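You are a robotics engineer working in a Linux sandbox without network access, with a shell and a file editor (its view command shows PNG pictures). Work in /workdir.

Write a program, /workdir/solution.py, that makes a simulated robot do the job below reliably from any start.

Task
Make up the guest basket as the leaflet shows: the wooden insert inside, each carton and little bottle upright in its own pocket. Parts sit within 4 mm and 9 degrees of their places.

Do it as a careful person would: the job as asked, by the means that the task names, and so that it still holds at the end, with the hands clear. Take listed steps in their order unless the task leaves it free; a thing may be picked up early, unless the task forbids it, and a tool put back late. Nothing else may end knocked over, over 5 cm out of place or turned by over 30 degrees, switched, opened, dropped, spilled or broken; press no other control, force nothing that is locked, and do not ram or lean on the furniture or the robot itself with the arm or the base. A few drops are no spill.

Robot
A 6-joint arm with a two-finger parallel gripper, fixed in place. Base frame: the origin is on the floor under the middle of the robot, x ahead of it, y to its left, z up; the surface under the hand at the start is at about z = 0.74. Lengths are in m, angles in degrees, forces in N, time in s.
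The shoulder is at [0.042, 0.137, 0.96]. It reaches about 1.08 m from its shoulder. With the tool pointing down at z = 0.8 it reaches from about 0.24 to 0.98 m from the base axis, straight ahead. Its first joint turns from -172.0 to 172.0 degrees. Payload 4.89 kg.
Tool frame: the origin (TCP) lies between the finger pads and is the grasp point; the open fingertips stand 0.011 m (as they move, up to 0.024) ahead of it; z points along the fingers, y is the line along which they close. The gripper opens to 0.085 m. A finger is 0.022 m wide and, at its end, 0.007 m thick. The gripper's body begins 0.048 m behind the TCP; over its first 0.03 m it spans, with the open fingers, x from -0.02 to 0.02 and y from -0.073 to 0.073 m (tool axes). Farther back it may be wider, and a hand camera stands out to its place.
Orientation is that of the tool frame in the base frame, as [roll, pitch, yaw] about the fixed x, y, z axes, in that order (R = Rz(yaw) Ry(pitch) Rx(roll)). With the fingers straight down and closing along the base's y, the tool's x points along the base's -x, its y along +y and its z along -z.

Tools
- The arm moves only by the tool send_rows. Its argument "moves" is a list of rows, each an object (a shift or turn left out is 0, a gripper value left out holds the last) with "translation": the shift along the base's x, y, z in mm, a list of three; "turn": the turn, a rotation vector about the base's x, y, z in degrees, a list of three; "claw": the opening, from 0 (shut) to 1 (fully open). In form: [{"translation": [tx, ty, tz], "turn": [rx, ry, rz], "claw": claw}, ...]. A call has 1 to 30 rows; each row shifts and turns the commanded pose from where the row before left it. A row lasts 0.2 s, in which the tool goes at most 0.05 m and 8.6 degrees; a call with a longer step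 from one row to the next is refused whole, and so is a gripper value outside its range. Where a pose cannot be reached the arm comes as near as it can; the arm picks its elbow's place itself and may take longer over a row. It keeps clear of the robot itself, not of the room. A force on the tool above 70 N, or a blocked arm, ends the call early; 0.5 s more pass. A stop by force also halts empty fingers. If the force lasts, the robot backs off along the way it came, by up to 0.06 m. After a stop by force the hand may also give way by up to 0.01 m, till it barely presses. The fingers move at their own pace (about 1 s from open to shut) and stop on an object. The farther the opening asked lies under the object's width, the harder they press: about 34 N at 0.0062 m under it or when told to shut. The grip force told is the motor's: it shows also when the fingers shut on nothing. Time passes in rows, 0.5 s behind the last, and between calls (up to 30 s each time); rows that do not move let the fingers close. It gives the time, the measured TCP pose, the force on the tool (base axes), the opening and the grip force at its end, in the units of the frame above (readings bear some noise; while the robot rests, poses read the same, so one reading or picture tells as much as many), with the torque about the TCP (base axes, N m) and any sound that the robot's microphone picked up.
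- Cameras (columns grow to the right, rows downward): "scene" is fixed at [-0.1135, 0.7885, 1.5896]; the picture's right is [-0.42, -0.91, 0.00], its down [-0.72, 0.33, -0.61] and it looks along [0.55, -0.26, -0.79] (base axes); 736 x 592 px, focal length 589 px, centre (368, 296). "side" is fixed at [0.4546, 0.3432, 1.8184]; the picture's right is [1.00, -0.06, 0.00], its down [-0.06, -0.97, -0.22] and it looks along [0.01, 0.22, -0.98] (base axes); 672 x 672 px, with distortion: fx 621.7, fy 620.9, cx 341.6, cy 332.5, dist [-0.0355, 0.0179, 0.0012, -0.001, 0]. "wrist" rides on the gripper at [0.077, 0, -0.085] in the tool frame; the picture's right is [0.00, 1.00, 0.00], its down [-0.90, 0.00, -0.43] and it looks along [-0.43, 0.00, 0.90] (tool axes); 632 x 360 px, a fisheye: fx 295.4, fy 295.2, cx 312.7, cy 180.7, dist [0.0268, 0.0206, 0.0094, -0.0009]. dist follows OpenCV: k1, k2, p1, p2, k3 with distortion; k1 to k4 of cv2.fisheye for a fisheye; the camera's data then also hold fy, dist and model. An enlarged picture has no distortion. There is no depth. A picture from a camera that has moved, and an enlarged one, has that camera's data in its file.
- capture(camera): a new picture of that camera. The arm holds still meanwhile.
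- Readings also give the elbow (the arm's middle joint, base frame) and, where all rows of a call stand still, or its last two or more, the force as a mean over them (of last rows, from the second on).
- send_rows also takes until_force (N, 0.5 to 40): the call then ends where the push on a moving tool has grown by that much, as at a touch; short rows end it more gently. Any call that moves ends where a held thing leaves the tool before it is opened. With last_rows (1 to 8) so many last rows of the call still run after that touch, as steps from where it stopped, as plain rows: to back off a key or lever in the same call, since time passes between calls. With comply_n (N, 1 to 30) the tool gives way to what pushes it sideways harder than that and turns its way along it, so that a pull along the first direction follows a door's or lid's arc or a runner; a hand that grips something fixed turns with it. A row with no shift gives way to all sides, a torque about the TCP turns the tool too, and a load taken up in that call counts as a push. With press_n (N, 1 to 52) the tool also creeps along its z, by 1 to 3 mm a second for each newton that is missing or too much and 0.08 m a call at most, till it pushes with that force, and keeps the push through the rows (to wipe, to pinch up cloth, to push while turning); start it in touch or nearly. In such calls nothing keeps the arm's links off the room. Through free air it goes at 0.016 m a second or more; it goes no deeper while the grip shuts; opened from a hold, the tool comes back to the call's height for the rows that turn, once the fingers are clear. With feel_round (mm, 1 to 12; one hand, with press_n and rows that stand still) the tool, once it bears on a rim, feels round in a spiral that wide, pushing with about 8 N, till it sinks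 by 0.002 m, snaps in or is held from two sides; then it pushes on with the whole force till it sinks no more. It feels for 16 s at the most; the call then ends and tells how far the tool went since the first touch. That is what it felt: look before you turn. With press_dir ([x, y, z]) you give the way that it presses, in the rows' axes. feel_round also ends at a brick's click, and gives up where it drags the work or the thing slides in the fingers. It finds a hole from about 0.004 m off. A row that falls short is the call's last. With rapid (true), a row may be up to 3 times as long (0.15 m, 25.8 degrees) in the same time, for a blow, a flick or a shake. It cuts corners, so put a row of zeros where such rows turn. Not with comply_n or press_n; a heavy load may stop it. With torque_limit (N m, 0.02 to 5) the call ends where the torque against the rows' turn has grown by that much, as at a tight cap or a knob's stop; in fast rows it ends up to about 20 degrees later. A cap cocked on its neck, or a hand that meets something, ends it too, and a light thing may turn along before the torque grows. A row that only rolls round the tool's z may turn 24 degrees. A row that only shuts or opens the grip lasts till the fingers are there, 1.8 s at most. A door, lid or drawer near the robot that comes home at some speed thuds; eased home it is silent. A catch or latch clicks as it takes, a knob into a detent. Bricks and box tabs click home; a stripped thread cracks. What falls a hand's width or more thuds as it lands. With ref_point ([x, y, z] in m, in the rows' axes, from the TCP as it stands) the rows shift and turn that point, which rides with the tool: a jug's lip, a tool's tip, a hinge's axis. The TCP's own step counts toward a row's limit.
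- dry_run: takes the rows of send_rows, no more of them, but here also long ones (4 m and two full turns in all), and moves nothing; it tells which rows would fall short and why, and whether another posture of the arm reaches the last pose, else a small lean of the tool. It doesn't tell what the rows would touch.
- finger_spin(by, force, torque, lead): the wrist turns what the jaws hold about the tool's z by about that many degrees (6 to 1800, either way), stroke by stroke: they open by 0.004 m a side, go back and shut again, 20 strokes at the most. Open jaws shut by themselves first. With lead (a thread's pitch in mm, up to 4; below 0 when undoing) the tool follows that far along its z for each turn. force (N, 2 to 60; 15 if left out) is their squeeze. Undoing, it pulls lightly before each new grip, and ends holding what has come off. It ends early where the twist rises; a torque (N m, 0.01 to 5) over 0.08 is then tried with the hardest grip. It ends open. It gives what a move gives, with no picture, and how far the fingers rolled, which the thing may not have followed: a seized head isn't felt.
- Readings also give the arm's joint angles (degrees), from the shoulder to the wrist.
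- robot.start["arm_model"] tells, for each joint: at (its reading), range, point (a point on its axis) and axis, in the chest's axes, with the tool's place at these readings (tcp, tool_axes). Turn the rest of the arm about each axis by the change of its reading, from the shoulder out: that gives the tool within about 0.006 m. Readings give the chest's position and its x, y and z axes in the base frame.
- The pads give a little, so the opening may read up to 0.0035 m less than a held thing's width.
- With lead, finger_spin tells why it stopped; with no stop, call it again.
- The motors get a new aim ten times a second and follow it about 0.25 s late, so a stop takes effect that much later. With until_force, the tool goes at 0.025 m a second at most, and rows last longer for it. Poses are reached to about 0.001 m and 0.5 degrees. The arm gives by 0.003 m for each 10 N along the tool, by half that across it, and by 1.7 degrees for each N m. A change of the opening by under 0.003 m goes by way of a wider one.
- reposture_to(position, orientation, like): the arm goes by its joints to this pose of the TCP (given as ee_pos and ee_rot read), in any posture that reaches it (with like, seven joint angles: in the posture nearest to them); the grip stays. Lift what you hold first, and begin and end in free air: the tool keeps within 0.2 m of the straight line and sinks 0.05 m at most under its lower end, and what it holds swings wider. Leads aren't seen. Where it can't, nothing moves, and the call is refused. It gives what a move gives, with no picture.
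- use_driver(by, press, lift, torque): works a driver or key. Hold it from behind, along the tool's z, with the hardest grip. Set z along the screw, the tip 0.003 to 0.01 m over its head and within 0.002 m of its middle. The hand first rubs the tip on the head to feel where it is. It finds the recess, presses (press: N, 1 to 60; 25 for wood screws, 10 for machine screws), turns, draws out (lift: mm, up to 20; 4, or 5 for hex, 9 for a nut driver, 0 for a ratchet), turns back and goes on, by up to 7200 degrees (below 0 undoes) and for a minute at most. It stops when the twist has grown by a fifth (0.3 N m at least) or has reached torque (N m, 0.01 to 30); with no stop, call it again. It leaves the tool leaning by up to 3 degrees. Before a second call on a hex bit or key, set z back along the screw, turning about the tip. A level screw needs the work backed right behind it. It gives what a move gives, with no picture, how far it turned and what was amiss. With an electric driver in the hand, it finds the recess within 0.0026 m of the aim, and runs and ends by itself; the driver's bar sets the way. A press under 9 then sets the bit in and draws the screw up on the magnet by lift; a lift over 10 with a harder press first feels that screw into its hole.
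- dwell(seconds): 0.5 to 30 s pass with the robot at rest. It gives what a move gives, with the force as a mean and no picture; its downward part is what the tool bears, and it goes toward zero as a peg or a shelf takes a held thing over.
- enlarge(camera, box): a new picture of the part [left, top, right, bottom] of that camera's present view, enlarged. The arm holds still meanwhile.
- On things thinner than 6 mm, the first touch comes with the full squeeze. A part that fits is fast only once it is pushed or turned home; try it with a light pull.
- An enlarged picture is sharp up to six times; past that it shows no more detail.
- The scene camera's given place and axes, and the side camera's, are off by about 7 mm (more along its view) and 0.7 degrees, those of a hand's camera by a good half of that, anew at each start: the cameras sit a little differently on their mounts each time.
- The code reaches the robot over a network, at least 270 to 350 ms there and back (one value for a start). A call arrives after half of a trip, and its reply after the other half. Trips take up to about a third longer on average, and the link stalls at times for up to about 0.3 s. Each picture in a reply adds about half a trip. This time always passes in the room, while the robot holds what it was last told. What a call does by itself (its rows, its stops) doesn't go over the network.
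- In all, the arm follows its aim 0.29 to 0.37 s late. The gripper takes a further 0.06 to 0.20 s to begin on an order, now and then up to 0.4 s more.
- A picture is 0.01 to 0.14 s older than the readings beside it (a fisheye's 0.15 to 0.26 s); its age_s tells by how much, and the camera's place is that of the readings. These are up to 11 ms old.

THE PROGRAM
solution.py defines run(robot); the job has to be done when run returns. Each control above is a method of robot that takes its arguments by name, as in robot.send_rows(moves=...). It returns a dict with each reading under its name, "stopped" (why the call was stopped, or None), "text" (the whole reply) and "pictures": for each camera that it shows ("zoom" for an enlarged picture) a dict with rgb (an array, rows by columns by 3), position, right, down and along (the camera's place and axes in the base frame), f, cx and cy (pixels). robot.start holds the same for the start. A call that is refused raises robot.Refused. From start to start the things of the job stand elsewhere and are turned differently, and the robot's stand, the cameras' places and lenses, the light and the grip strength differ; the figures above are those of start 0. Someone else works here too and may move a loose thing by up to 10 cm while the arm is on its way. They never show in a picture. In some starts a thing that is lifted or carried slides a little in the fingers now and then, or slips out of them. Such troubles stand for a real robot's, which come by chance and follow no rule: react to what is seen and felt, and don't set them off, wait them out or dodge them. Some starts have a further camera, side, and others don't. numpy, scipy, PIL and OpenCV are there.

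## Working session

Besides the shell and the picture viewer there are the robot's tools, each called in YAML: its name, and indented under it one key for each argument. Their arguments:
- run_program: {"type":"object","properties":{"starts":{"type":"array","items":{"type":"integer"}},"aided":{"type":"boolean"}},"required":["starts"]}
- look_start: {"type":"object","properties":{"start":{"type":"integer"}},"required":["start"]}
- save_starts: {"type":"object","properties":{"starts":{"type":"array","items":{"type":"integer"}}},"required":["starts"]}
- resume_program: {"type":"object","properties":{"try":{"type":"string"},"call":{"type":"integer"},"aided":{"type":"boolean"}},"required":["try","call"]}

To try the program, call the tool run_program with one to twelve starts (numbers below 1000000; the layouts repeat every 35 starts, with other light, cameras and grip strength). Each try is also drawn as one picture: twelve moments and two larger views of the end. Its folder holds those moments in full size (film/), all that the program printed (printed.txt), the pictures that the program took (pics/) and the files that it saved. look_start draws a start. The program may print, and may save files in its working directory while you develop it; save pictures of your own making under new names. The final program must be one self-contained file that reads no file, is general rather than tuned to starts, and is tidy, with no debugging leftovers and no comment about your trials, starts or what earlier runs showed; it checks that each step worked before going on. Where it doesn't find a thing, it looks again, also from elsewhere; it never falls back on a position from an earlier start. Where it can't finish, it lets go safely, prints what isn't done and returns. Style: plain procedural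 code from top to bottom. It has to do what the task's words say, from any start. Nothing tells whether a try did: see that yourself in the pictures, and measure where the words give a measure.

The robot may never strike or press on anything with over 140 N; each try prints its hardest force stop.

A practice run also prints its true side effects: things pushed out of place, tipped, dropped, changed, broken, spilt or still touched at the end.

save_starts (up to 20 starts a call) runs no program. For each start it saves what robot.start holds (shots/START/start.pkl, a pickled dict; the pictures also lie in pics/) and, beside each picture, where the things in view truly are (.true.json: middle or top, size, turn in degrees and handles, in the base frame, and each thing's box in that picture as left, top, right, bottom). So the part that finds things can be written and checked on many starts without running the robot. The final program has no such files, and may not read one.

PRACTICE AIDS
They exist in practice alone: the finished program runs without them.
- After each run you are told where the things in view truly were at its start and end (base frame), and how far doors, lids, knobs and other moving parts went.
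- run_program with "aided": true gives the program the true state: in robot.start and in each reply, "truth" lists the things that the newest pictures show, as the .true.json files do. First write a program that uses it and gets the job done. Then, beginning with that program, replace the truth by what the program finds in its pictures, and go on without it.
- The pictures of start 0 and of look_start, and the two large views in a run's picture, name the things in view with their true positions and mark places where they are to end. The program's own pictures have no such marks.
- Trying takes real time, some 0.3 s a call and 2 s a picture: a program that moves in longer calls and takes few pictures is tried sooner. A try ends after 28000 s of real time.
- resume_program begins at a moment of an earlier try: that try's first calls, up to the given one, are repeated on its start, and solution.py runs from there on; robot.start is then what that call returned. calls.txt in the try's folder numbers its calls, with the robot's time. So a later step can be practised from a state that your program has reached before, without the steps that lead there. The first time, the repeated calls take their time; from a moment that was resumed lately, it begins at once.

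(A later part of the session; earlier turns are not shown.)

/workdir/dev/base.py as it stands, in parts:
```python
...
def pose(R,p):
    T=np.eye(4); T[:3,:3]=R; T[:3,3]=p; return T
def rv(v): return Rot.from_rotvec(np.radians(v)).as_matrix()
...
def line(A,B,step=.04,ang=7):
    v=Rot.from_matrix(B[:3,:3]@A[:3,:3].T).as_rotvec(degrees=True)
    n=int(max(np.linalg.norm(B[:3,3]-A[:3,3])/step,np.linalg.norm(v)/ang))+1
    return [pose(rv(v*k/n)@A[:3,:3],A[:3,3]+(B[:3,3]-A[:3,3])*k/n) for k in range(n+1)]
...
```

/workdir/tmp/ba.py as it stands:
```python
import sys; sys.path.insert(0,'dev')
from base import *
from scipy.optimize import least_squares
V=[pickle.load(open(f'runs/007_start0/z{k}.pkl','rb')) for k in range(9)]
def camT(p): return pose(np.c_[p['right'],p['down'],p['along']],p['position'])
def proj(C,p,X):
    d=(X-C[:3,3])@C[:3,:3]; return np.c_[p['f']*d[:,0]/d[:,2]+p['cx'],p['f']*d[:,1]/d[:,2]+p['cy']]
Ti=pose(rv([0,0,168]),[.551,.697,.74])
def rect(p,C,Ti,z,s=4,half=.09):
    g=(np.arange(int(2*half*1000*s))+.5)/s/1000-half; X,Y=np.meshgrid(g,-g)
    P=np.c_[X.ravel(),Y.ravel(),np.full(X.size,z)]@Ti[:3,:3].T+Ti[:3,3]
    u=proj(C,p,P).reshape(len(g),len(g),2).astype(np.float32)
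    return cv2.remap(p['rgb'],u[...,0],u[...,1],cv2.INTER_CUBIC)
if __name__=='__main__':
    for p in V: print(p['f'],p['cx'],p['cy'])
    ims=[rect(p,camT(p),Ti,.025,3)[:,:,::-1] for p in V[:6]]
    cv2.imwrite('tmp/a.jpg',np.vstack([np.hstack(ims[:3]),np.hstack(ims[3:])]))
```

View /workdir/tmp/a.jpg

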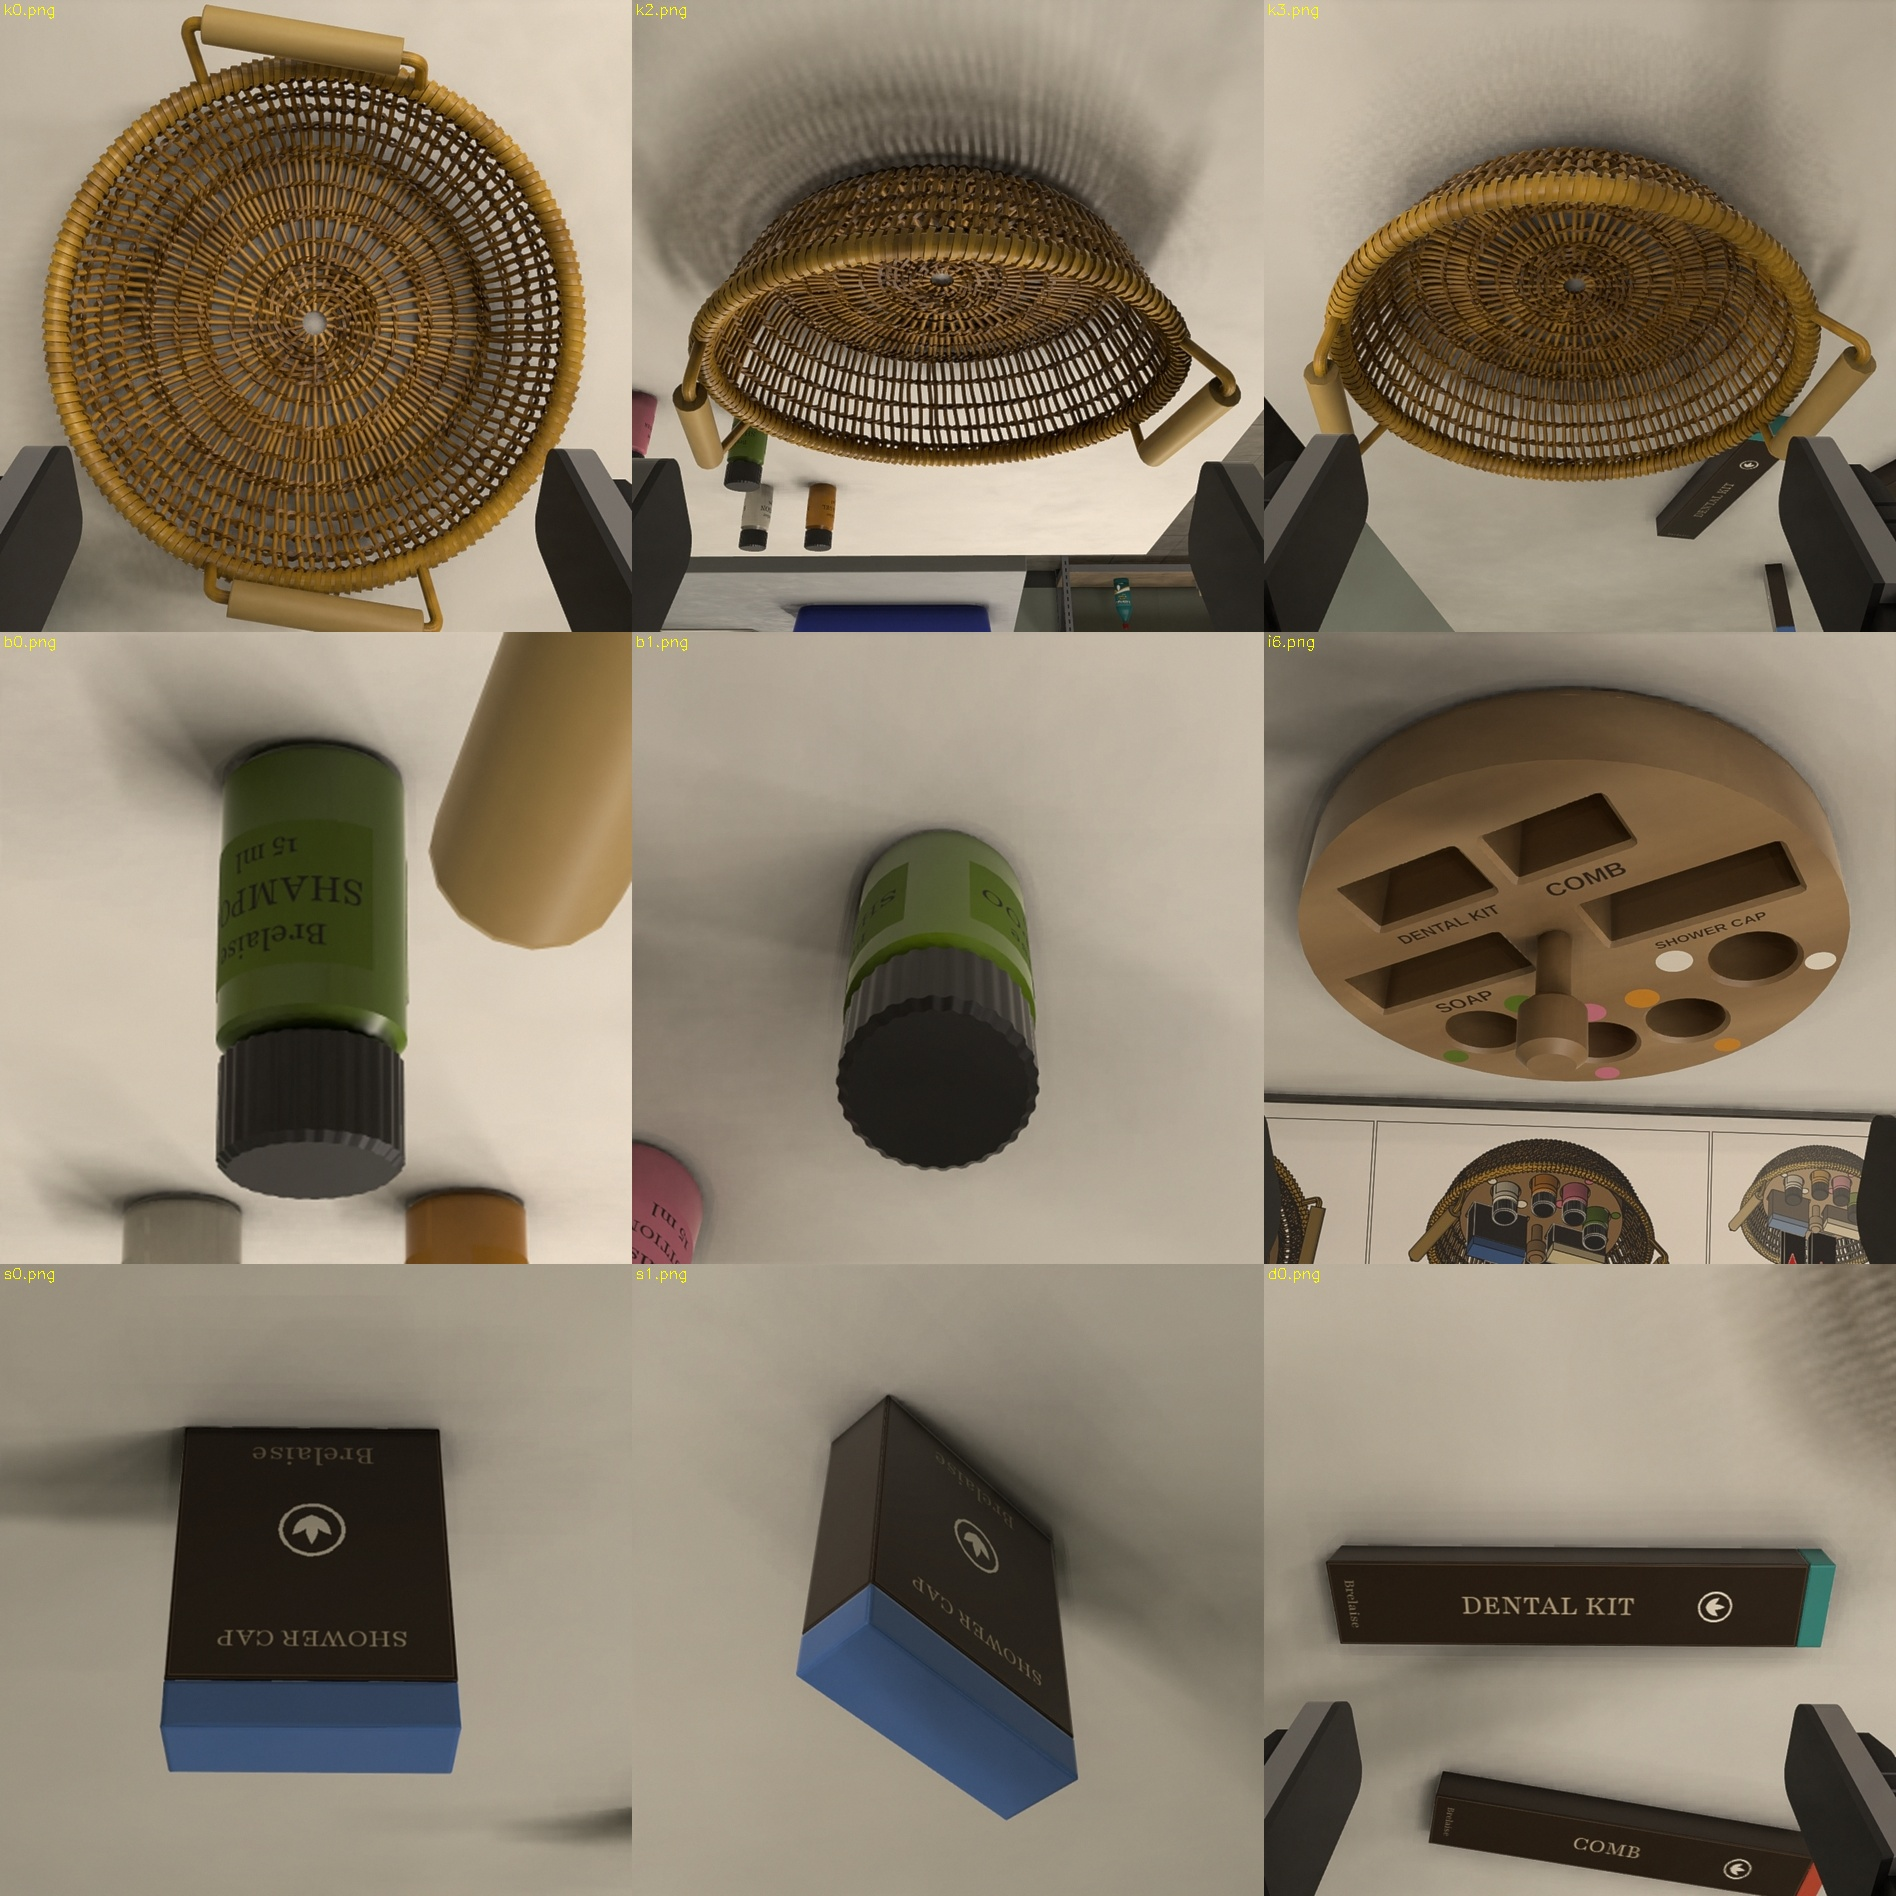

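```bash
cd /workdir; cat > tmp/ba3.py <<'E'
import sys; sys.path.insert(0,'tmp')
from ba import *
from scipy.ndimage import map_coordinates
V=[pickle.load(open(f'runs/009_start0/i{k}.pkl','rb')) for k in range(8)]+[pickle.load(open(f'runs/007_start0/z{k}.pkl','rb')) for k in range(9)]
D0=np.array([[-26.2,-13.5],[-64.5,-32.5],[-9.4,-28.2],[-23,-68.5],[9.4,-28.2],[23,-68.5],[26.2,-13.5],[64.5,-32.5]])/1000
RAD=np.array([.0055,.0045]*4)
def dT(v): return pose(Rot.from_rotvec(v[:3]).as_matrix(),v[3:6])
def orth(C): u,_,vt=np.linalg.svd(C[:3,:3]); return pose(u@vt,C[:3,3])
NOM=pose(np.c_[[0,1,0],[-.9026,0,-.4305],[-.4305,0,.9026]],[.077,0,-.0845]); NOM=orth(NOM)
def cam(p,x,mode):
    C=orth(camT(p))
    if mode=='tool': C=p['tool']@NOM
    if mode=='mix': C[:3,3]=p['tool'][:3,3]+C[:3,:3]@np.linalg.inv(NOM)[:3,3]*-1
    return C@dT(x[:6])
a=np.linspace(0,2*np.pi,32,endpoint=False); circ=np.c_[np.cos(a),np.sin(a),0*a]
def W(P): return P@Ti[:3,:3].T+Ti[:3,3]
def measure(p,C,c,r,rng):
    lab=p.setdefault('lab',cv2.cvtColor(p['rgb'].astype(np.float32)/255,cv2.COLOR_RGB2Lab))
    t=np.arange(-rng,rng+1e-9,.00005)
    P=c+circ[:,None]*(r+t)[None,:,None]; u=proj(C,p,W(P.reshape(-1,3))).astype(np.float32).reshape(32,-1,2)
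    pr=np.stack([map_coordinates(lab[...,k],[u[...,1],u[...,0]],order=3,prefilter=False) for k in range(3)],-1)
    d=np.median(pr[:,0],0)-np.median(pr[:,-1],0); d/=np.linalg.norm(d)
    g=-np.gradient(pr@d,axis=1); g=cv2.GaussianBlur(g,(0,1),4)
    tt=t[g.argmax(1)]; w=g.max(1)
    A=np.c_[circ[:,:2],np.ones(32)]
    s=least_squares(lambda v:(A@v-tt)*1000,np.zeros(3),loss='cauchy',f_scale=.1)
    return c+[s.x[0],s.x[1],0], r+s.x[2], np.mean(abs(s.fun)<.2)
x=np.r_[np.radians([-.07,0,-.04]),.0022,-.0027,-.006,D0.ravel(),.026,0]; mode='cam'
for it in range(4):
    obs=[]; rr=[]
    for vi,p in enumerate(V):
        C=cam(p,x,mode)
        for k in range(8):
            c=np.r_[x[6+2*k:8+2*k],x[22]]
            c,r,q=measure(p,C,c,RAD[k],.003); c,r,q=measure(p,C,c,RAD[k],.0015)
            if q>.85: obs.append((vi,k,proj(C,p,W(c[None]))[0])); rr.append((k,r))
    def res(x,mode,free=0):
        Cs=[cam(p,x,mode) for p in V]; P=W(np.c_[x[6:22].reshape(8,2),np.full(8,x[22])])
        return np.r_[np.concatenate([proj(Cs[vi],{'f':V[vi]['f'],'cx':V[vi]['cx']+x[23]*free,'cy':V[vi]['cy']+x[23]*free},P[k][None])[0]-u for vi,k,u in obs]),x[23]*1e-3]
    r=least_squares(res,x,args=(mode,),x_scale=.001,loss='soft_l1',f_scale=.5); x=r.x
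    print(len(obs),np.sqrt(np.mean(r.fun**2)))
rr=np.array(rr); print([round(rr[rr[:,0]==k,1].mean()*1000,2) for k in range(8)])
for m,free in [('cam',0),('cam',1),('tool',0),('mix',0)]:
    r=least_squares(res,x,args=(m,free),x_scale=.001,loss='soft_l1',f_scale=.5); y=r.x
    print(m,'rms',np.sqrt(np.mean(r.fun**2)),'rot',np.degrees(y[:3]),'t',y[3:6]*1000,'z',y[22],y[23]); print((y[6:22].reshape(8,2)*1000).round(2).tolist())
    print(np.array([r.fun[:-1].reshape(-1,2)[[o[0]==vi for o in obs]].mean(0) for vi in range(len(V))]).T.round(2))
np.save('tmp/cal0.npy',x)
E
python3 tmp/ba3.py
```

```text
130 0.3163910129507483
129 0.3174288042807419
130 0.31614727935147074
129 0.3179555412924513
[np.float64(5.44), np.float64(4.44), np.float64(5.53), np.float64(4.52), np.float64(5.52), np.float64(4.49), np.float64(5.55), np.float64(4.56)]
cam rms 0.3179555412924513 rot [ 0.0646  0.175  -0.34  ] t [ 1.3307 -2.4075 -6.0771] z 0.02608200547055993 0.0
[[-25.53, -12.55], [-64.05, -31.97], [-8.6, -27.25], [-22.46, -68.09], [10.11, -27.34], [23.54, -68.33], [27.17, -12.81], [65.47, -32.61]]
[[-0.04 -0.23 -0.05  0.26 -1.13 -0.03  0.06  0.14 -0.06 -0.01  0.05 -0.03  0.04  0.33  0.34  0.29 -0.06]
 [ 0.31 -0.27 -0.26  0.01 -0.28  0.22 -0.18 -0.35  0.41  0.12  0.28  0.12  0.14  0.47 -0.05 -0.14  0.52]]
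cam rms 0.27671476655359767 rot [ 0.0593  0.1837 -0.3637] t [ 1.1053 -2.6205 -5.8455] z 0.02605722405051048 -0.46807991948594735
[[-25.5, -12.57], [-63.99, -31.98], [-8.58, -27.24], [-22.39, -68.06], [10.11, -27.33], [23.57, -68.28], [27.15, -12.8], [65.45, -32.56]]
[[ 0.11 -0.21  0.03  0.31 -0.9   0.05  0.2   0.32 -0.2  -0.17 -0.06 -0.17 -0.1   0.15  0.21  0.16 -0.23]
 [ 0.44 -0.25 -0.13  0.09 -0.17  0.29 -0.1  -0.24  0.26 -0.02  0.13 -0.03 -0.02  0.3  -0.22 -0.3   0.37]]
tool rms 0.33011802782780275 rot [ 0.068   0.2232 -0.4707] t [ 1.0158 -2.1946 -4.6048] z 0.026065250469395278 0.0
[[-26.08, -13.16], [-64.29, -32.59], [-9.21, -27.72], [-22.84, -68.37], [9.4, -27.76], [22.88, -68.47], [26.32, -13.26], [64.48, -32.82]]
[[-0.55  0.26  0.16 -0.8  -0.08  0.04 -0.2   0.12  0.21  0.11 -0.47  0.47  0.11  0.12  0.31 -0.11  0.38]
 [-0.09 -0.07  0.06  0.13  0.44  0.   -0.03 -0.68 -0.68  0.24 -0.02  0.21  0.25 -0.09 -0.12  0.38 -0.06]]
mix rms 0.30356948220625274 rot [ 0.0654  0.1962 -0.2784] t [ 1.1527 -2.277  -5.525 ] z 0.025904647863369563 0.0
[[-26.3, -13.27], [-64.77, -32.63], [-9.41, -27.95], [-23.28, -68.75], [9.28, -28.06], [22.66, -69.03], [26.33, -13.56], [64.57, -33.38]]
[[-0.67  0.36  0.11 -0.66  0.13 -0.2  -0.04 -0.13  0.25  0.02 -0.23  0.38  0.2   0.21  0.21  0.12  0.24]
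 [ 0.14 -0.36 -0.14  0.18  0.23  0.62  0.04 -0.44 -0.43  0.03 -0.13  0.41 -0.18 -0.12 -0.17  0.25 -0.03]]
```

```bash
cd /workdir; cat > tmp/m1.py <<'E'
import sys; sys.path.insert(0,'tmp')
from ba import *
import glob
def dT(v): return pose(Rot.from_rotvec(v[:3]).as_matrix(),v[3:6])
def orth(C): u,_,vt=np.linalg.svd(C[:3,:3]); return pose(u@vt,C[:3,3])
NOM=orth(pose(np.c_[[0,1,0],[-.9026,0,-.4305],[-.4305,0,.9026]],[.077,0,-.0845]))
def load(f):
    p=pickle.load(open(f,'rb')); C=orth(camT(p)); C[:3,3]+=[.0008,.0008,0]
    p['C']=C@dT(np.r_[np.radians([.0593,.1837,-.3637]),.00111,-.00262,-.00585]); p['cx']-=.5; p['cy']-=.5; return p
def plane(p,T,a,b,s,step=10,gam=.7):
    """rectify onto the plane T (x right, y up); a,b ranges in mm"""
    A,B=np.meshgrid((np.arange(int((a[1]-a[0])*s))+.5)/s+a[0],b[1]-(np.arange(int((b[1]-b[0])*s))+.5)/s)
    P=np.c_[A.ravel(),B.ravel(),0*A.ravel()]/1000
    u=proj(p['C'],p,P@T[:3,:3].T+T[:3,3]).reshape(*A.shape,2).astype(np.float32)
    im=(255*(cv2.remap(p['rgb'],u[...,0],u[...,1],cv2.INTER_CUBIC)[:,:,::-1]/255)**gam).astype(np.uint8).copy()
    ov=im.copy()
    for v in range(int(np.ceil(a[0]/step))*step,int(a[1]),step):
        X=int((v-a[0])*s); cv2.line(ov,(X,0),(X,9999),(255,255,0),1); cv2.putText(im,str(v),(X+1,im.shape[0]-4),0,.4,(255,0,0),1)
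    for v in range(int(np.ceil(b[0]/step))*step,int(b[1]),step):
        Y=int((b[1]-v)*s); cv2.line(ov,(0,Y),(9999,Y),(255,255,0),1); cv2.putText(im,str(v),(0,Y-2),0,.4,(255,0,0),1)
    return cv2.addWeighted(im,.65,ov,.35,0)
if __name__=='__main__':
    for f in sorted(glob.glob('runs/009_start0/*.pkl'))[::2]:
        p=pickle.load(open(f,'rb')); C=orth(camT(p)); N=p['tool']@NOM
        print((C[:3,3]-N[:3,3])*1000,Rot.from_matrix(C[:3,:3]@N[:3,:3].T).as_rotvec(degrees=True))
    T=Ti@pose(rv([0,0,-.2]),[0,0,.026])
    cv2.imwrite('tmp/a.jpg',plane(load('runs/009_start0/i3.pkl'),T,(-82,82),(-82,82),10))
E
python3 tmp/m1.py
```

```text
[-0.9958 -0.6441  0.1787] [ 0.0542 -0.0083 -0.0765]
[-0.6501 -0.8144  0.0504] [ 0.1098  0.0447 -0.0485]
[-0.9732 -0.6854  0.0384] [ 0.035   0.012  -0.0219]
[-0.8857 -0.201  -0.2525] [ 0.0486 -0.0032 -0.0265]
[-0.9639 -0.2333 -0.0106] [ 0.0383 -0.0233 -0.0393]
[-0.5372 -1.1332 -0.1323] [0.1068 0.0018 0.0132]
[-1.238  -0.9011 -0.0105] [ 0.0956 -0.0815 -0.0268]
[-1.0338 -0.7368  0.0693] [ 0.0808  0.0376 -0.0913]
[-0.9842 -0.899  -0.1436] [ 0.1205 -0.0163 -0.0405]
[-0.6729 -0.7723 -0.074 ] [ 0.0126 -0.027  -0.0633]
[-0.9    -0.5054  0.0821] [ 0.0734  0.0079 -0.0356]
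```

View /workdir/tmp/a.jpg

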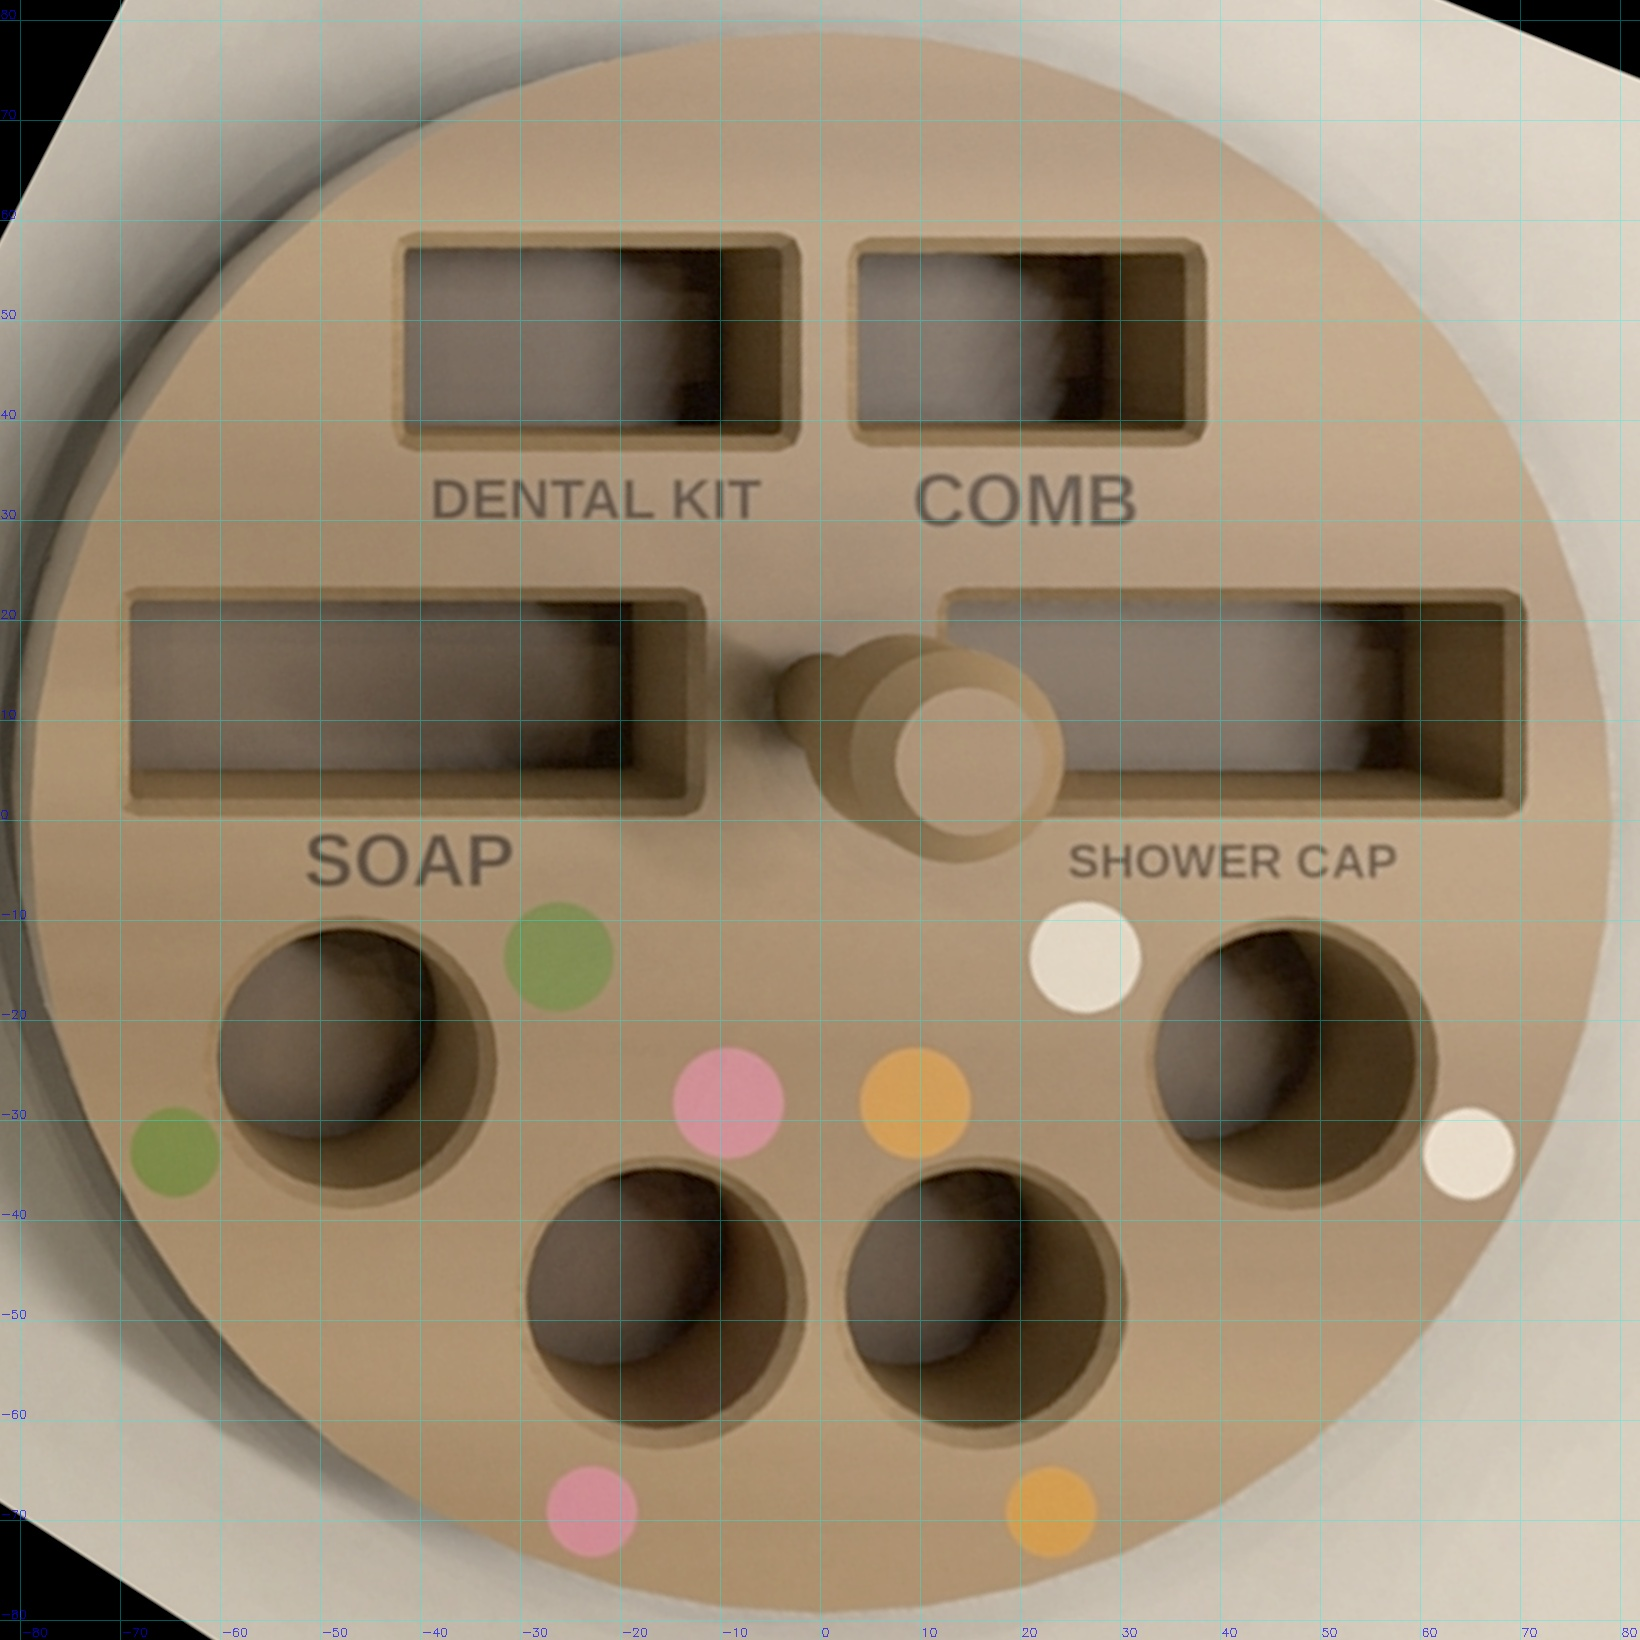

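```bash
cd /workdir; cat > tmp/m2.py <<'E'
import sys; sys.path.insert(0,'tmp')
from m1 import *
B=pose(rv([0,0,42]),[.331,.509,.74])
ims=[plane(load('runs/009_start0/k1.pkl'),B@pose(np.eye(3),[0,0,.081]),(-130,130),(-130,130),3.4),
plane(load('runs/009_start0/k0.pkl'),B@pose(np.eye(3),[0,0,.060]),(-130,130),(-130,130),3.4),
plane(load('runs/009_start0/k2.pkl'),B@pose(rv([90,0,0]),[0,0,0]),(-130,130),(-80,180),3.4)]
L=pose(rv([0,0,-44])@rv([55,0,0]),[.743,.855,.873])
ims.append(plane(load('runs/009_start0/l0.pkl'),L,(-230,230),(-230,230),884/460,20)[:884,:884])
ims=[cv2.resize(i,(884,884)) for i in ims]
cv2.imwrite('tmp/a.jpg',np.vstack([np.hstack(ims[:2]),np.hstack(ims[2:])]))
p=load('runs/009_start0/b0.pkl'); c=np.array([.312,.728,.74]); d=c-p['C'][:3,3]; az=np.degrees(np.arctan2(d[1],d[0]))
a=plane(p,pose(rv([0,0,az-90])@rv([90,0,0]),c),(-25,25),(-10,70),10,5)
p=load('runs/009_start0/i6.pkl'); c=(Ti@[0,.012,0,1])[:3]; d=c-p['C'][:3,3]; az=np.degrees(np.arctan2(d[1],d[0]))
b=plane(p,pose(rv([0,0,az-90])@rv([90,0,0]),c),(-25,25),(0,80),10,5)
cv2.imwrite('tmp/b.jpg',np.hstack([a,b]))
E
python3 tmp/m2.py
```

```text
(no output)
```

View /workdir/tmp/a.jpg

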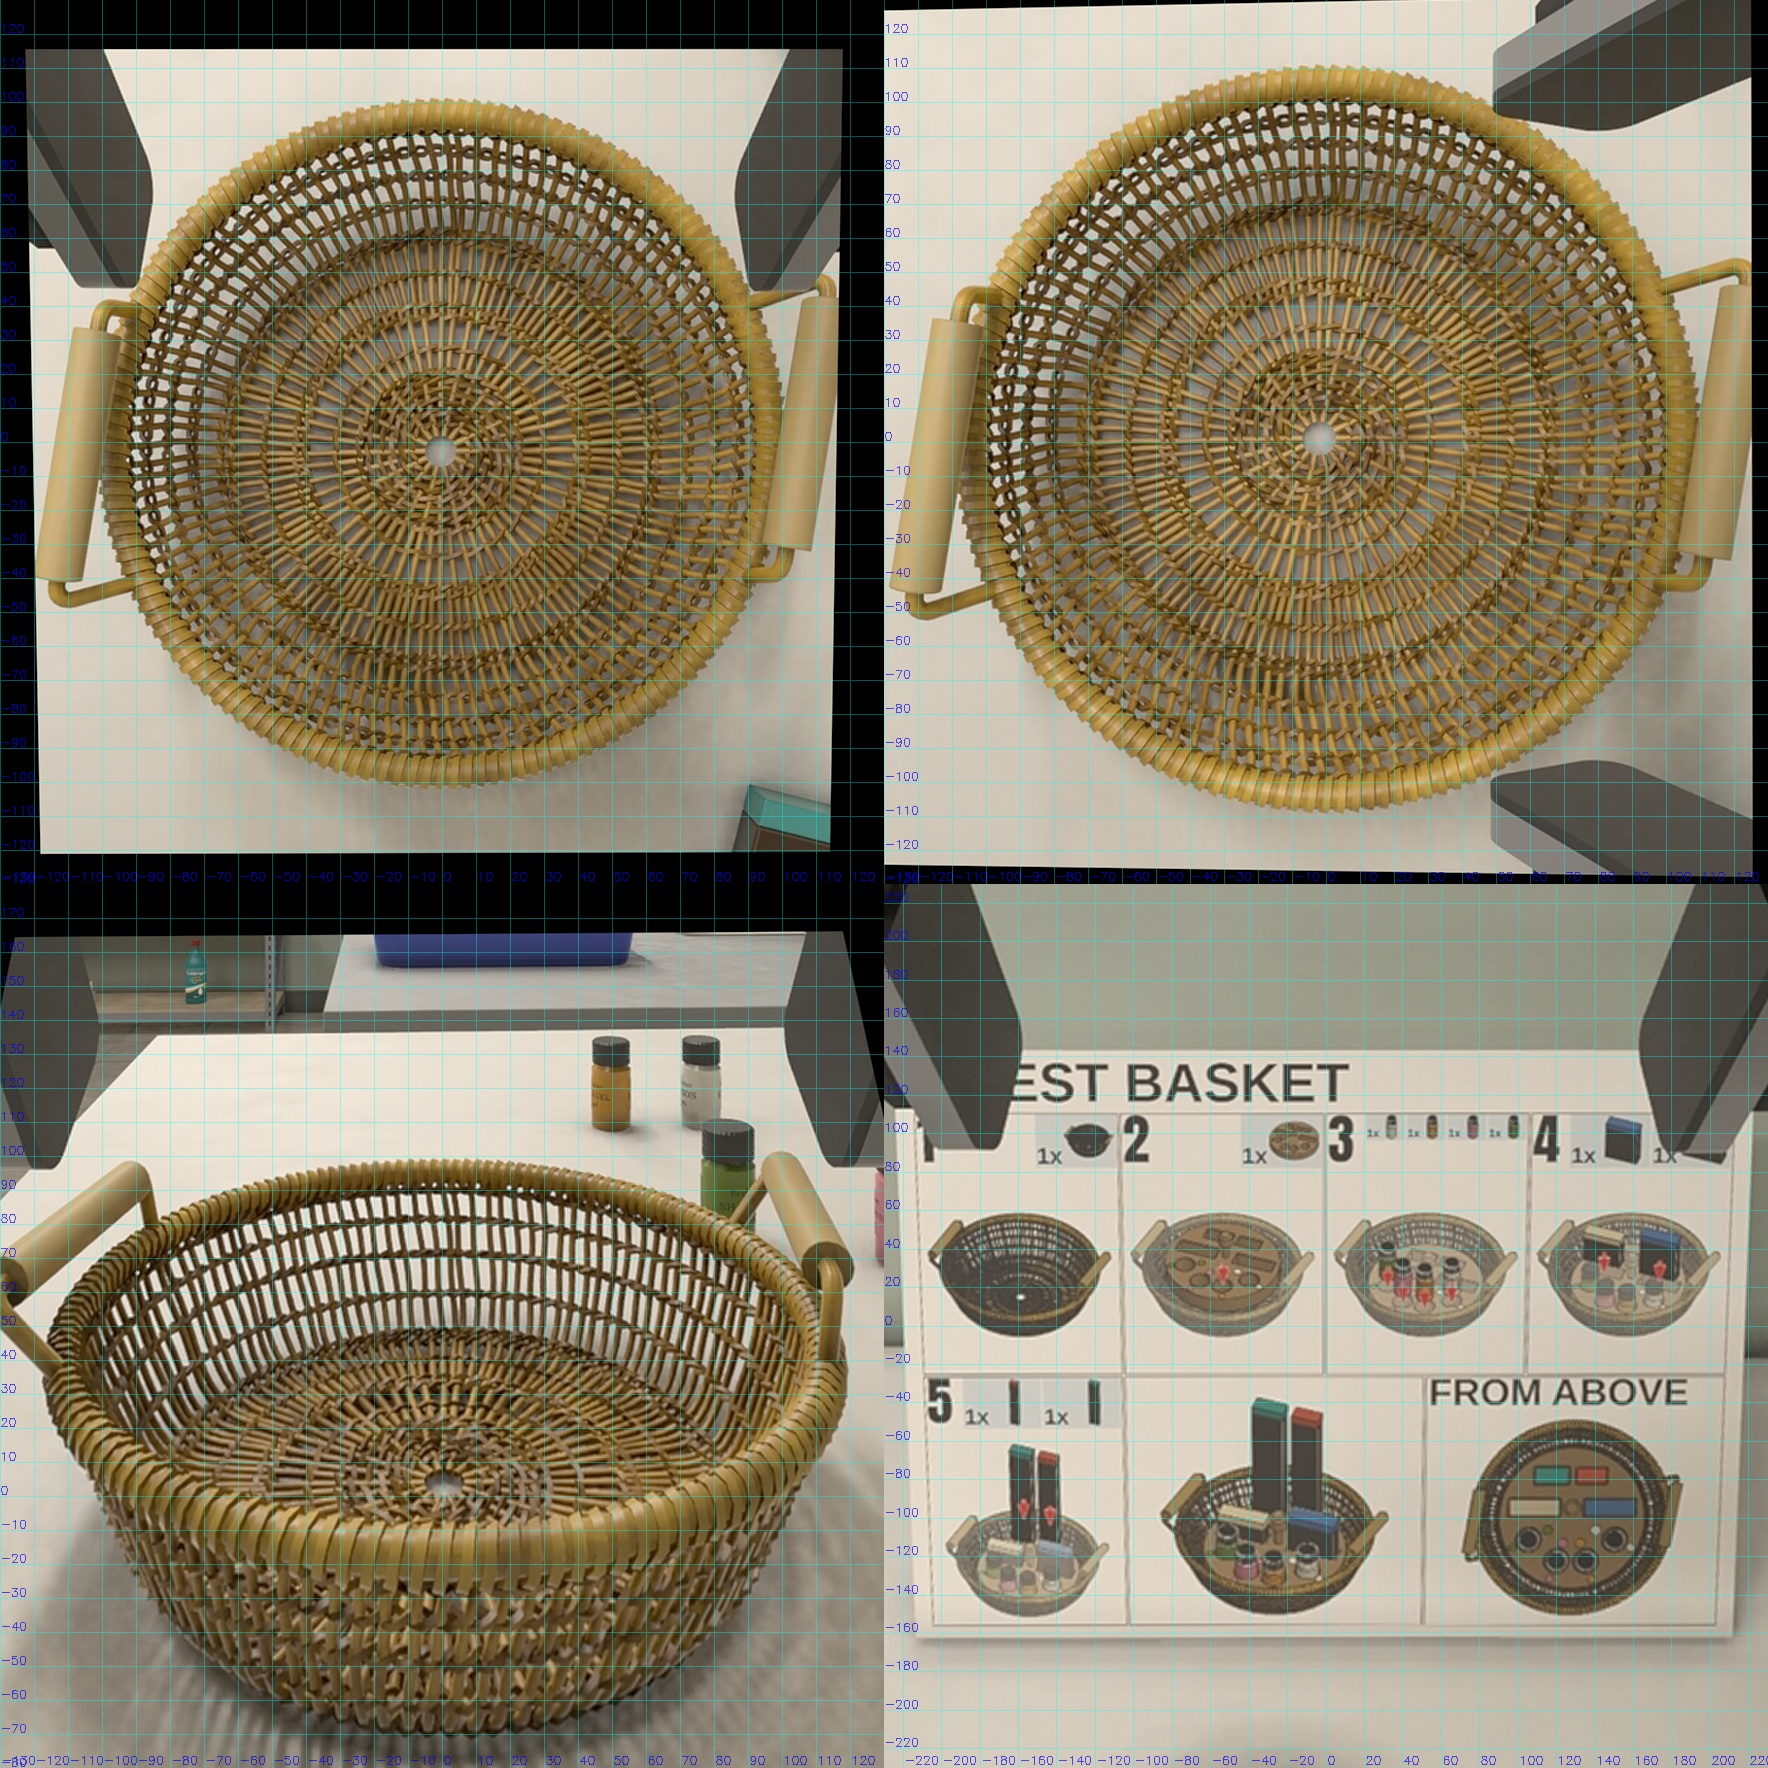

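View /workdir/tmp/b.jpg

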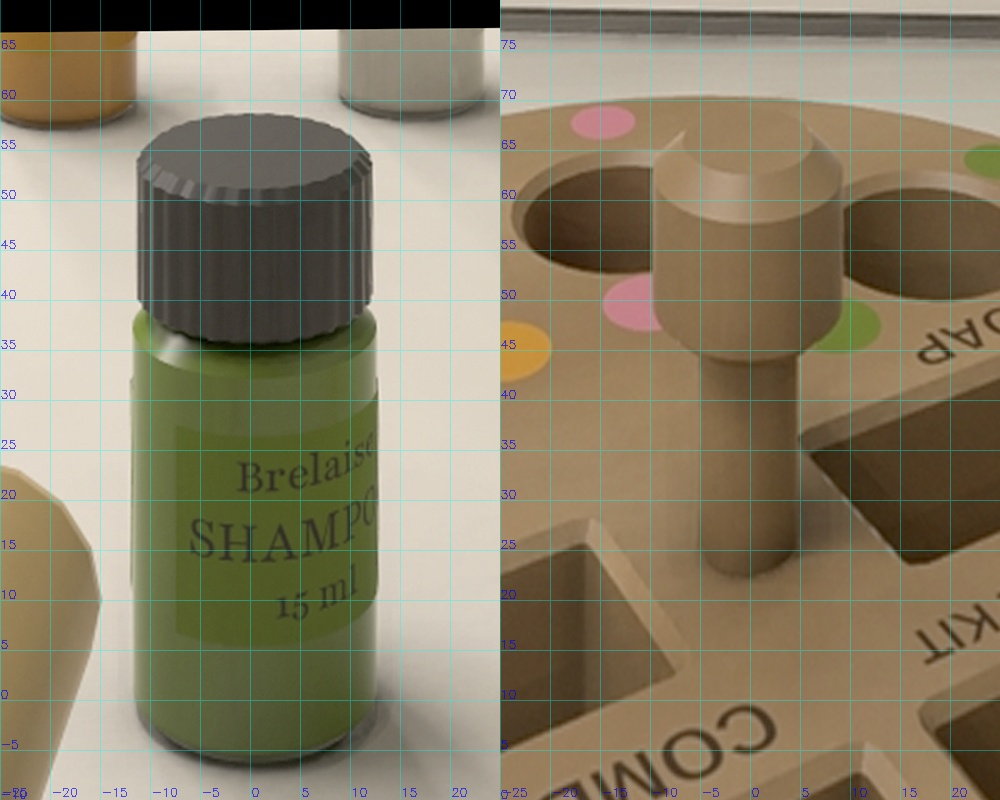

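```bash
cd /workdir; cat > tmp/aim.py <<'E'
import pickle, json, numpy as np
for i in range(35):
    s=pickle.load(open(f'shots/{i}/start.pkl','rb')); p=s['pictures']['scene']
    a=p['position']+p['along']*(0.74-p['position'][2])/p['along'][2]
    th=json.load(open(f'shots/{i}/pics/000_scene.true.json'))['things']
    C=np.array([t['centre'] for t in th]); az=np.degrees(np.arctan2(C[:,1],C[:,0]-.06)); aa=np.degrees(np.arctan2(a[1],a[0]-.06))
    print(i,'aim r %.2f az %.0f'%(np.hypot(a[0]-.06,a[1]),aa),'things az %.0f..%.0f'%(az.min()-aa,az.max()-aa),'basket %.0f'%(az[0]-aa), end=' | ' if i%2==0 else '\n')
E
python3 tmp/aim.py
cat > tmp/m3.py <<'E'
import sys; sys.path.insert(0,'tmp')
from m1 import *
ims=[]
for f in ('l0','l1'):
    L=pose(rv([0,0,-44]),[.743,.855,.74])@pose(rv([62,0,0]),[0,-.0965,0.002])
    ims.append(plane(load(f'runs/009_start0/{f}.pkl'),L,(-220,220),(-10,310),2.2,20))
a=np.hstack(ims)
p=load('runs/009_start0/s0.pkl'); s=plane(p,pose(rv([0,0,144-180]),[.801,.309,.74])@pose(rv([90,0,0]),[0,-.009,0]),(-35,35),(-5,80),8,5)
p=load('runs/009_start0/d0.pkl'); d=plane(p,pose(rv([0,0,28+90]),[.566,.417,.757]),(-105,105),(-25,25),6.5,5)
b=np.zeros((680,a.shape[1],3),np.uint8); b[:,:560]=s; b[:d.shape[0],565:565+d.shape[1]]=d
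cv2.imwrite('tmp/a.jpg',np.vstack([a,b]))
E
python3 tmp/m3.py
```

```text
0 aim r 0.66 az 50 things az -28..32 basket 11 | 1 aim r 0.77 az 68 things az -38..22 basket -13
2 aim r 0.70 az 46 things az -17..36 basket 4 | 3 aim r 0.59 az 53 things az -31..26 basket -2
4 aim r 0.69 az 64 things az -26..23 basket 2 | 5 aim r 0.69 az 41 things az -17..30 basket 8
6 aim r 0.63 az 40 things az -19..41 basket 8 | 7 aim r 0.66 az 52 things az -33..17 basket -8
8 aim r 0.61 az 37 things az -25..43 basket 8 | 9 aim r 0.60 az 62 things az -36..25 basket -10
10 aim r 0.61 az 55 things az -27..36 basket -2 | 11 aim r 0.71 az 63 things az -32..19 basket -3
12 aim r 0.78 az 31 things az -16..39 basket 15 | 13 aim r 0.70 az 51 things az -15..39 basket 9
14 aim r 0.62 az 49 things az -24..34 basket 2 | 15 aim r 0.68 az 48 things az -25..33 basket -0
16 aim r 0.67 az 46 things az -19..33 basket 1 | 17 aim r 0.58 az 58 things az -33..27 basket -10
18 aim r 0.77 az 45 things az -13..36 basket 13 | 19 aim r 0.63 az 50 things az -12..34 basket 11
20 aim r 0.66 az 63 things az -29..20 basket -1 | 21 aim r 0.68 az 52 things az -21..28 basket 3
22 aim r 0.53 az 5 things az -25..45 basket 4 | 23 aim r 0.58 az 50 things az -23..36 basket 2
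24 aim r 0.68 az 44 things az -19..32 basket 0 | 25 aim r 0.60 az 64 things az -31..22 basket -9
26 aim r 0.65 az 41 things az -15..39 basket 7 | 27 aim r 0.80 az 63 things az -35..20 basket -4
28 aim r 0.63 az -13 things az -20..42 basket 7 | 29 aim r 0.63 az 46 things az -16..39 basket 6
30 aim r 0.65 az 40 things az -17..36 basket 9 | 31 aim r 0.72 az 34 things az -30..25 basket -6
32 aim r 0.56 az 57 things az -30..36 basket -4 | 33 aim r 0.76 az 48 things az -27..35 basket -0
34 aim r 0.61 az 38 things az -15..37 basket 10 | 
```

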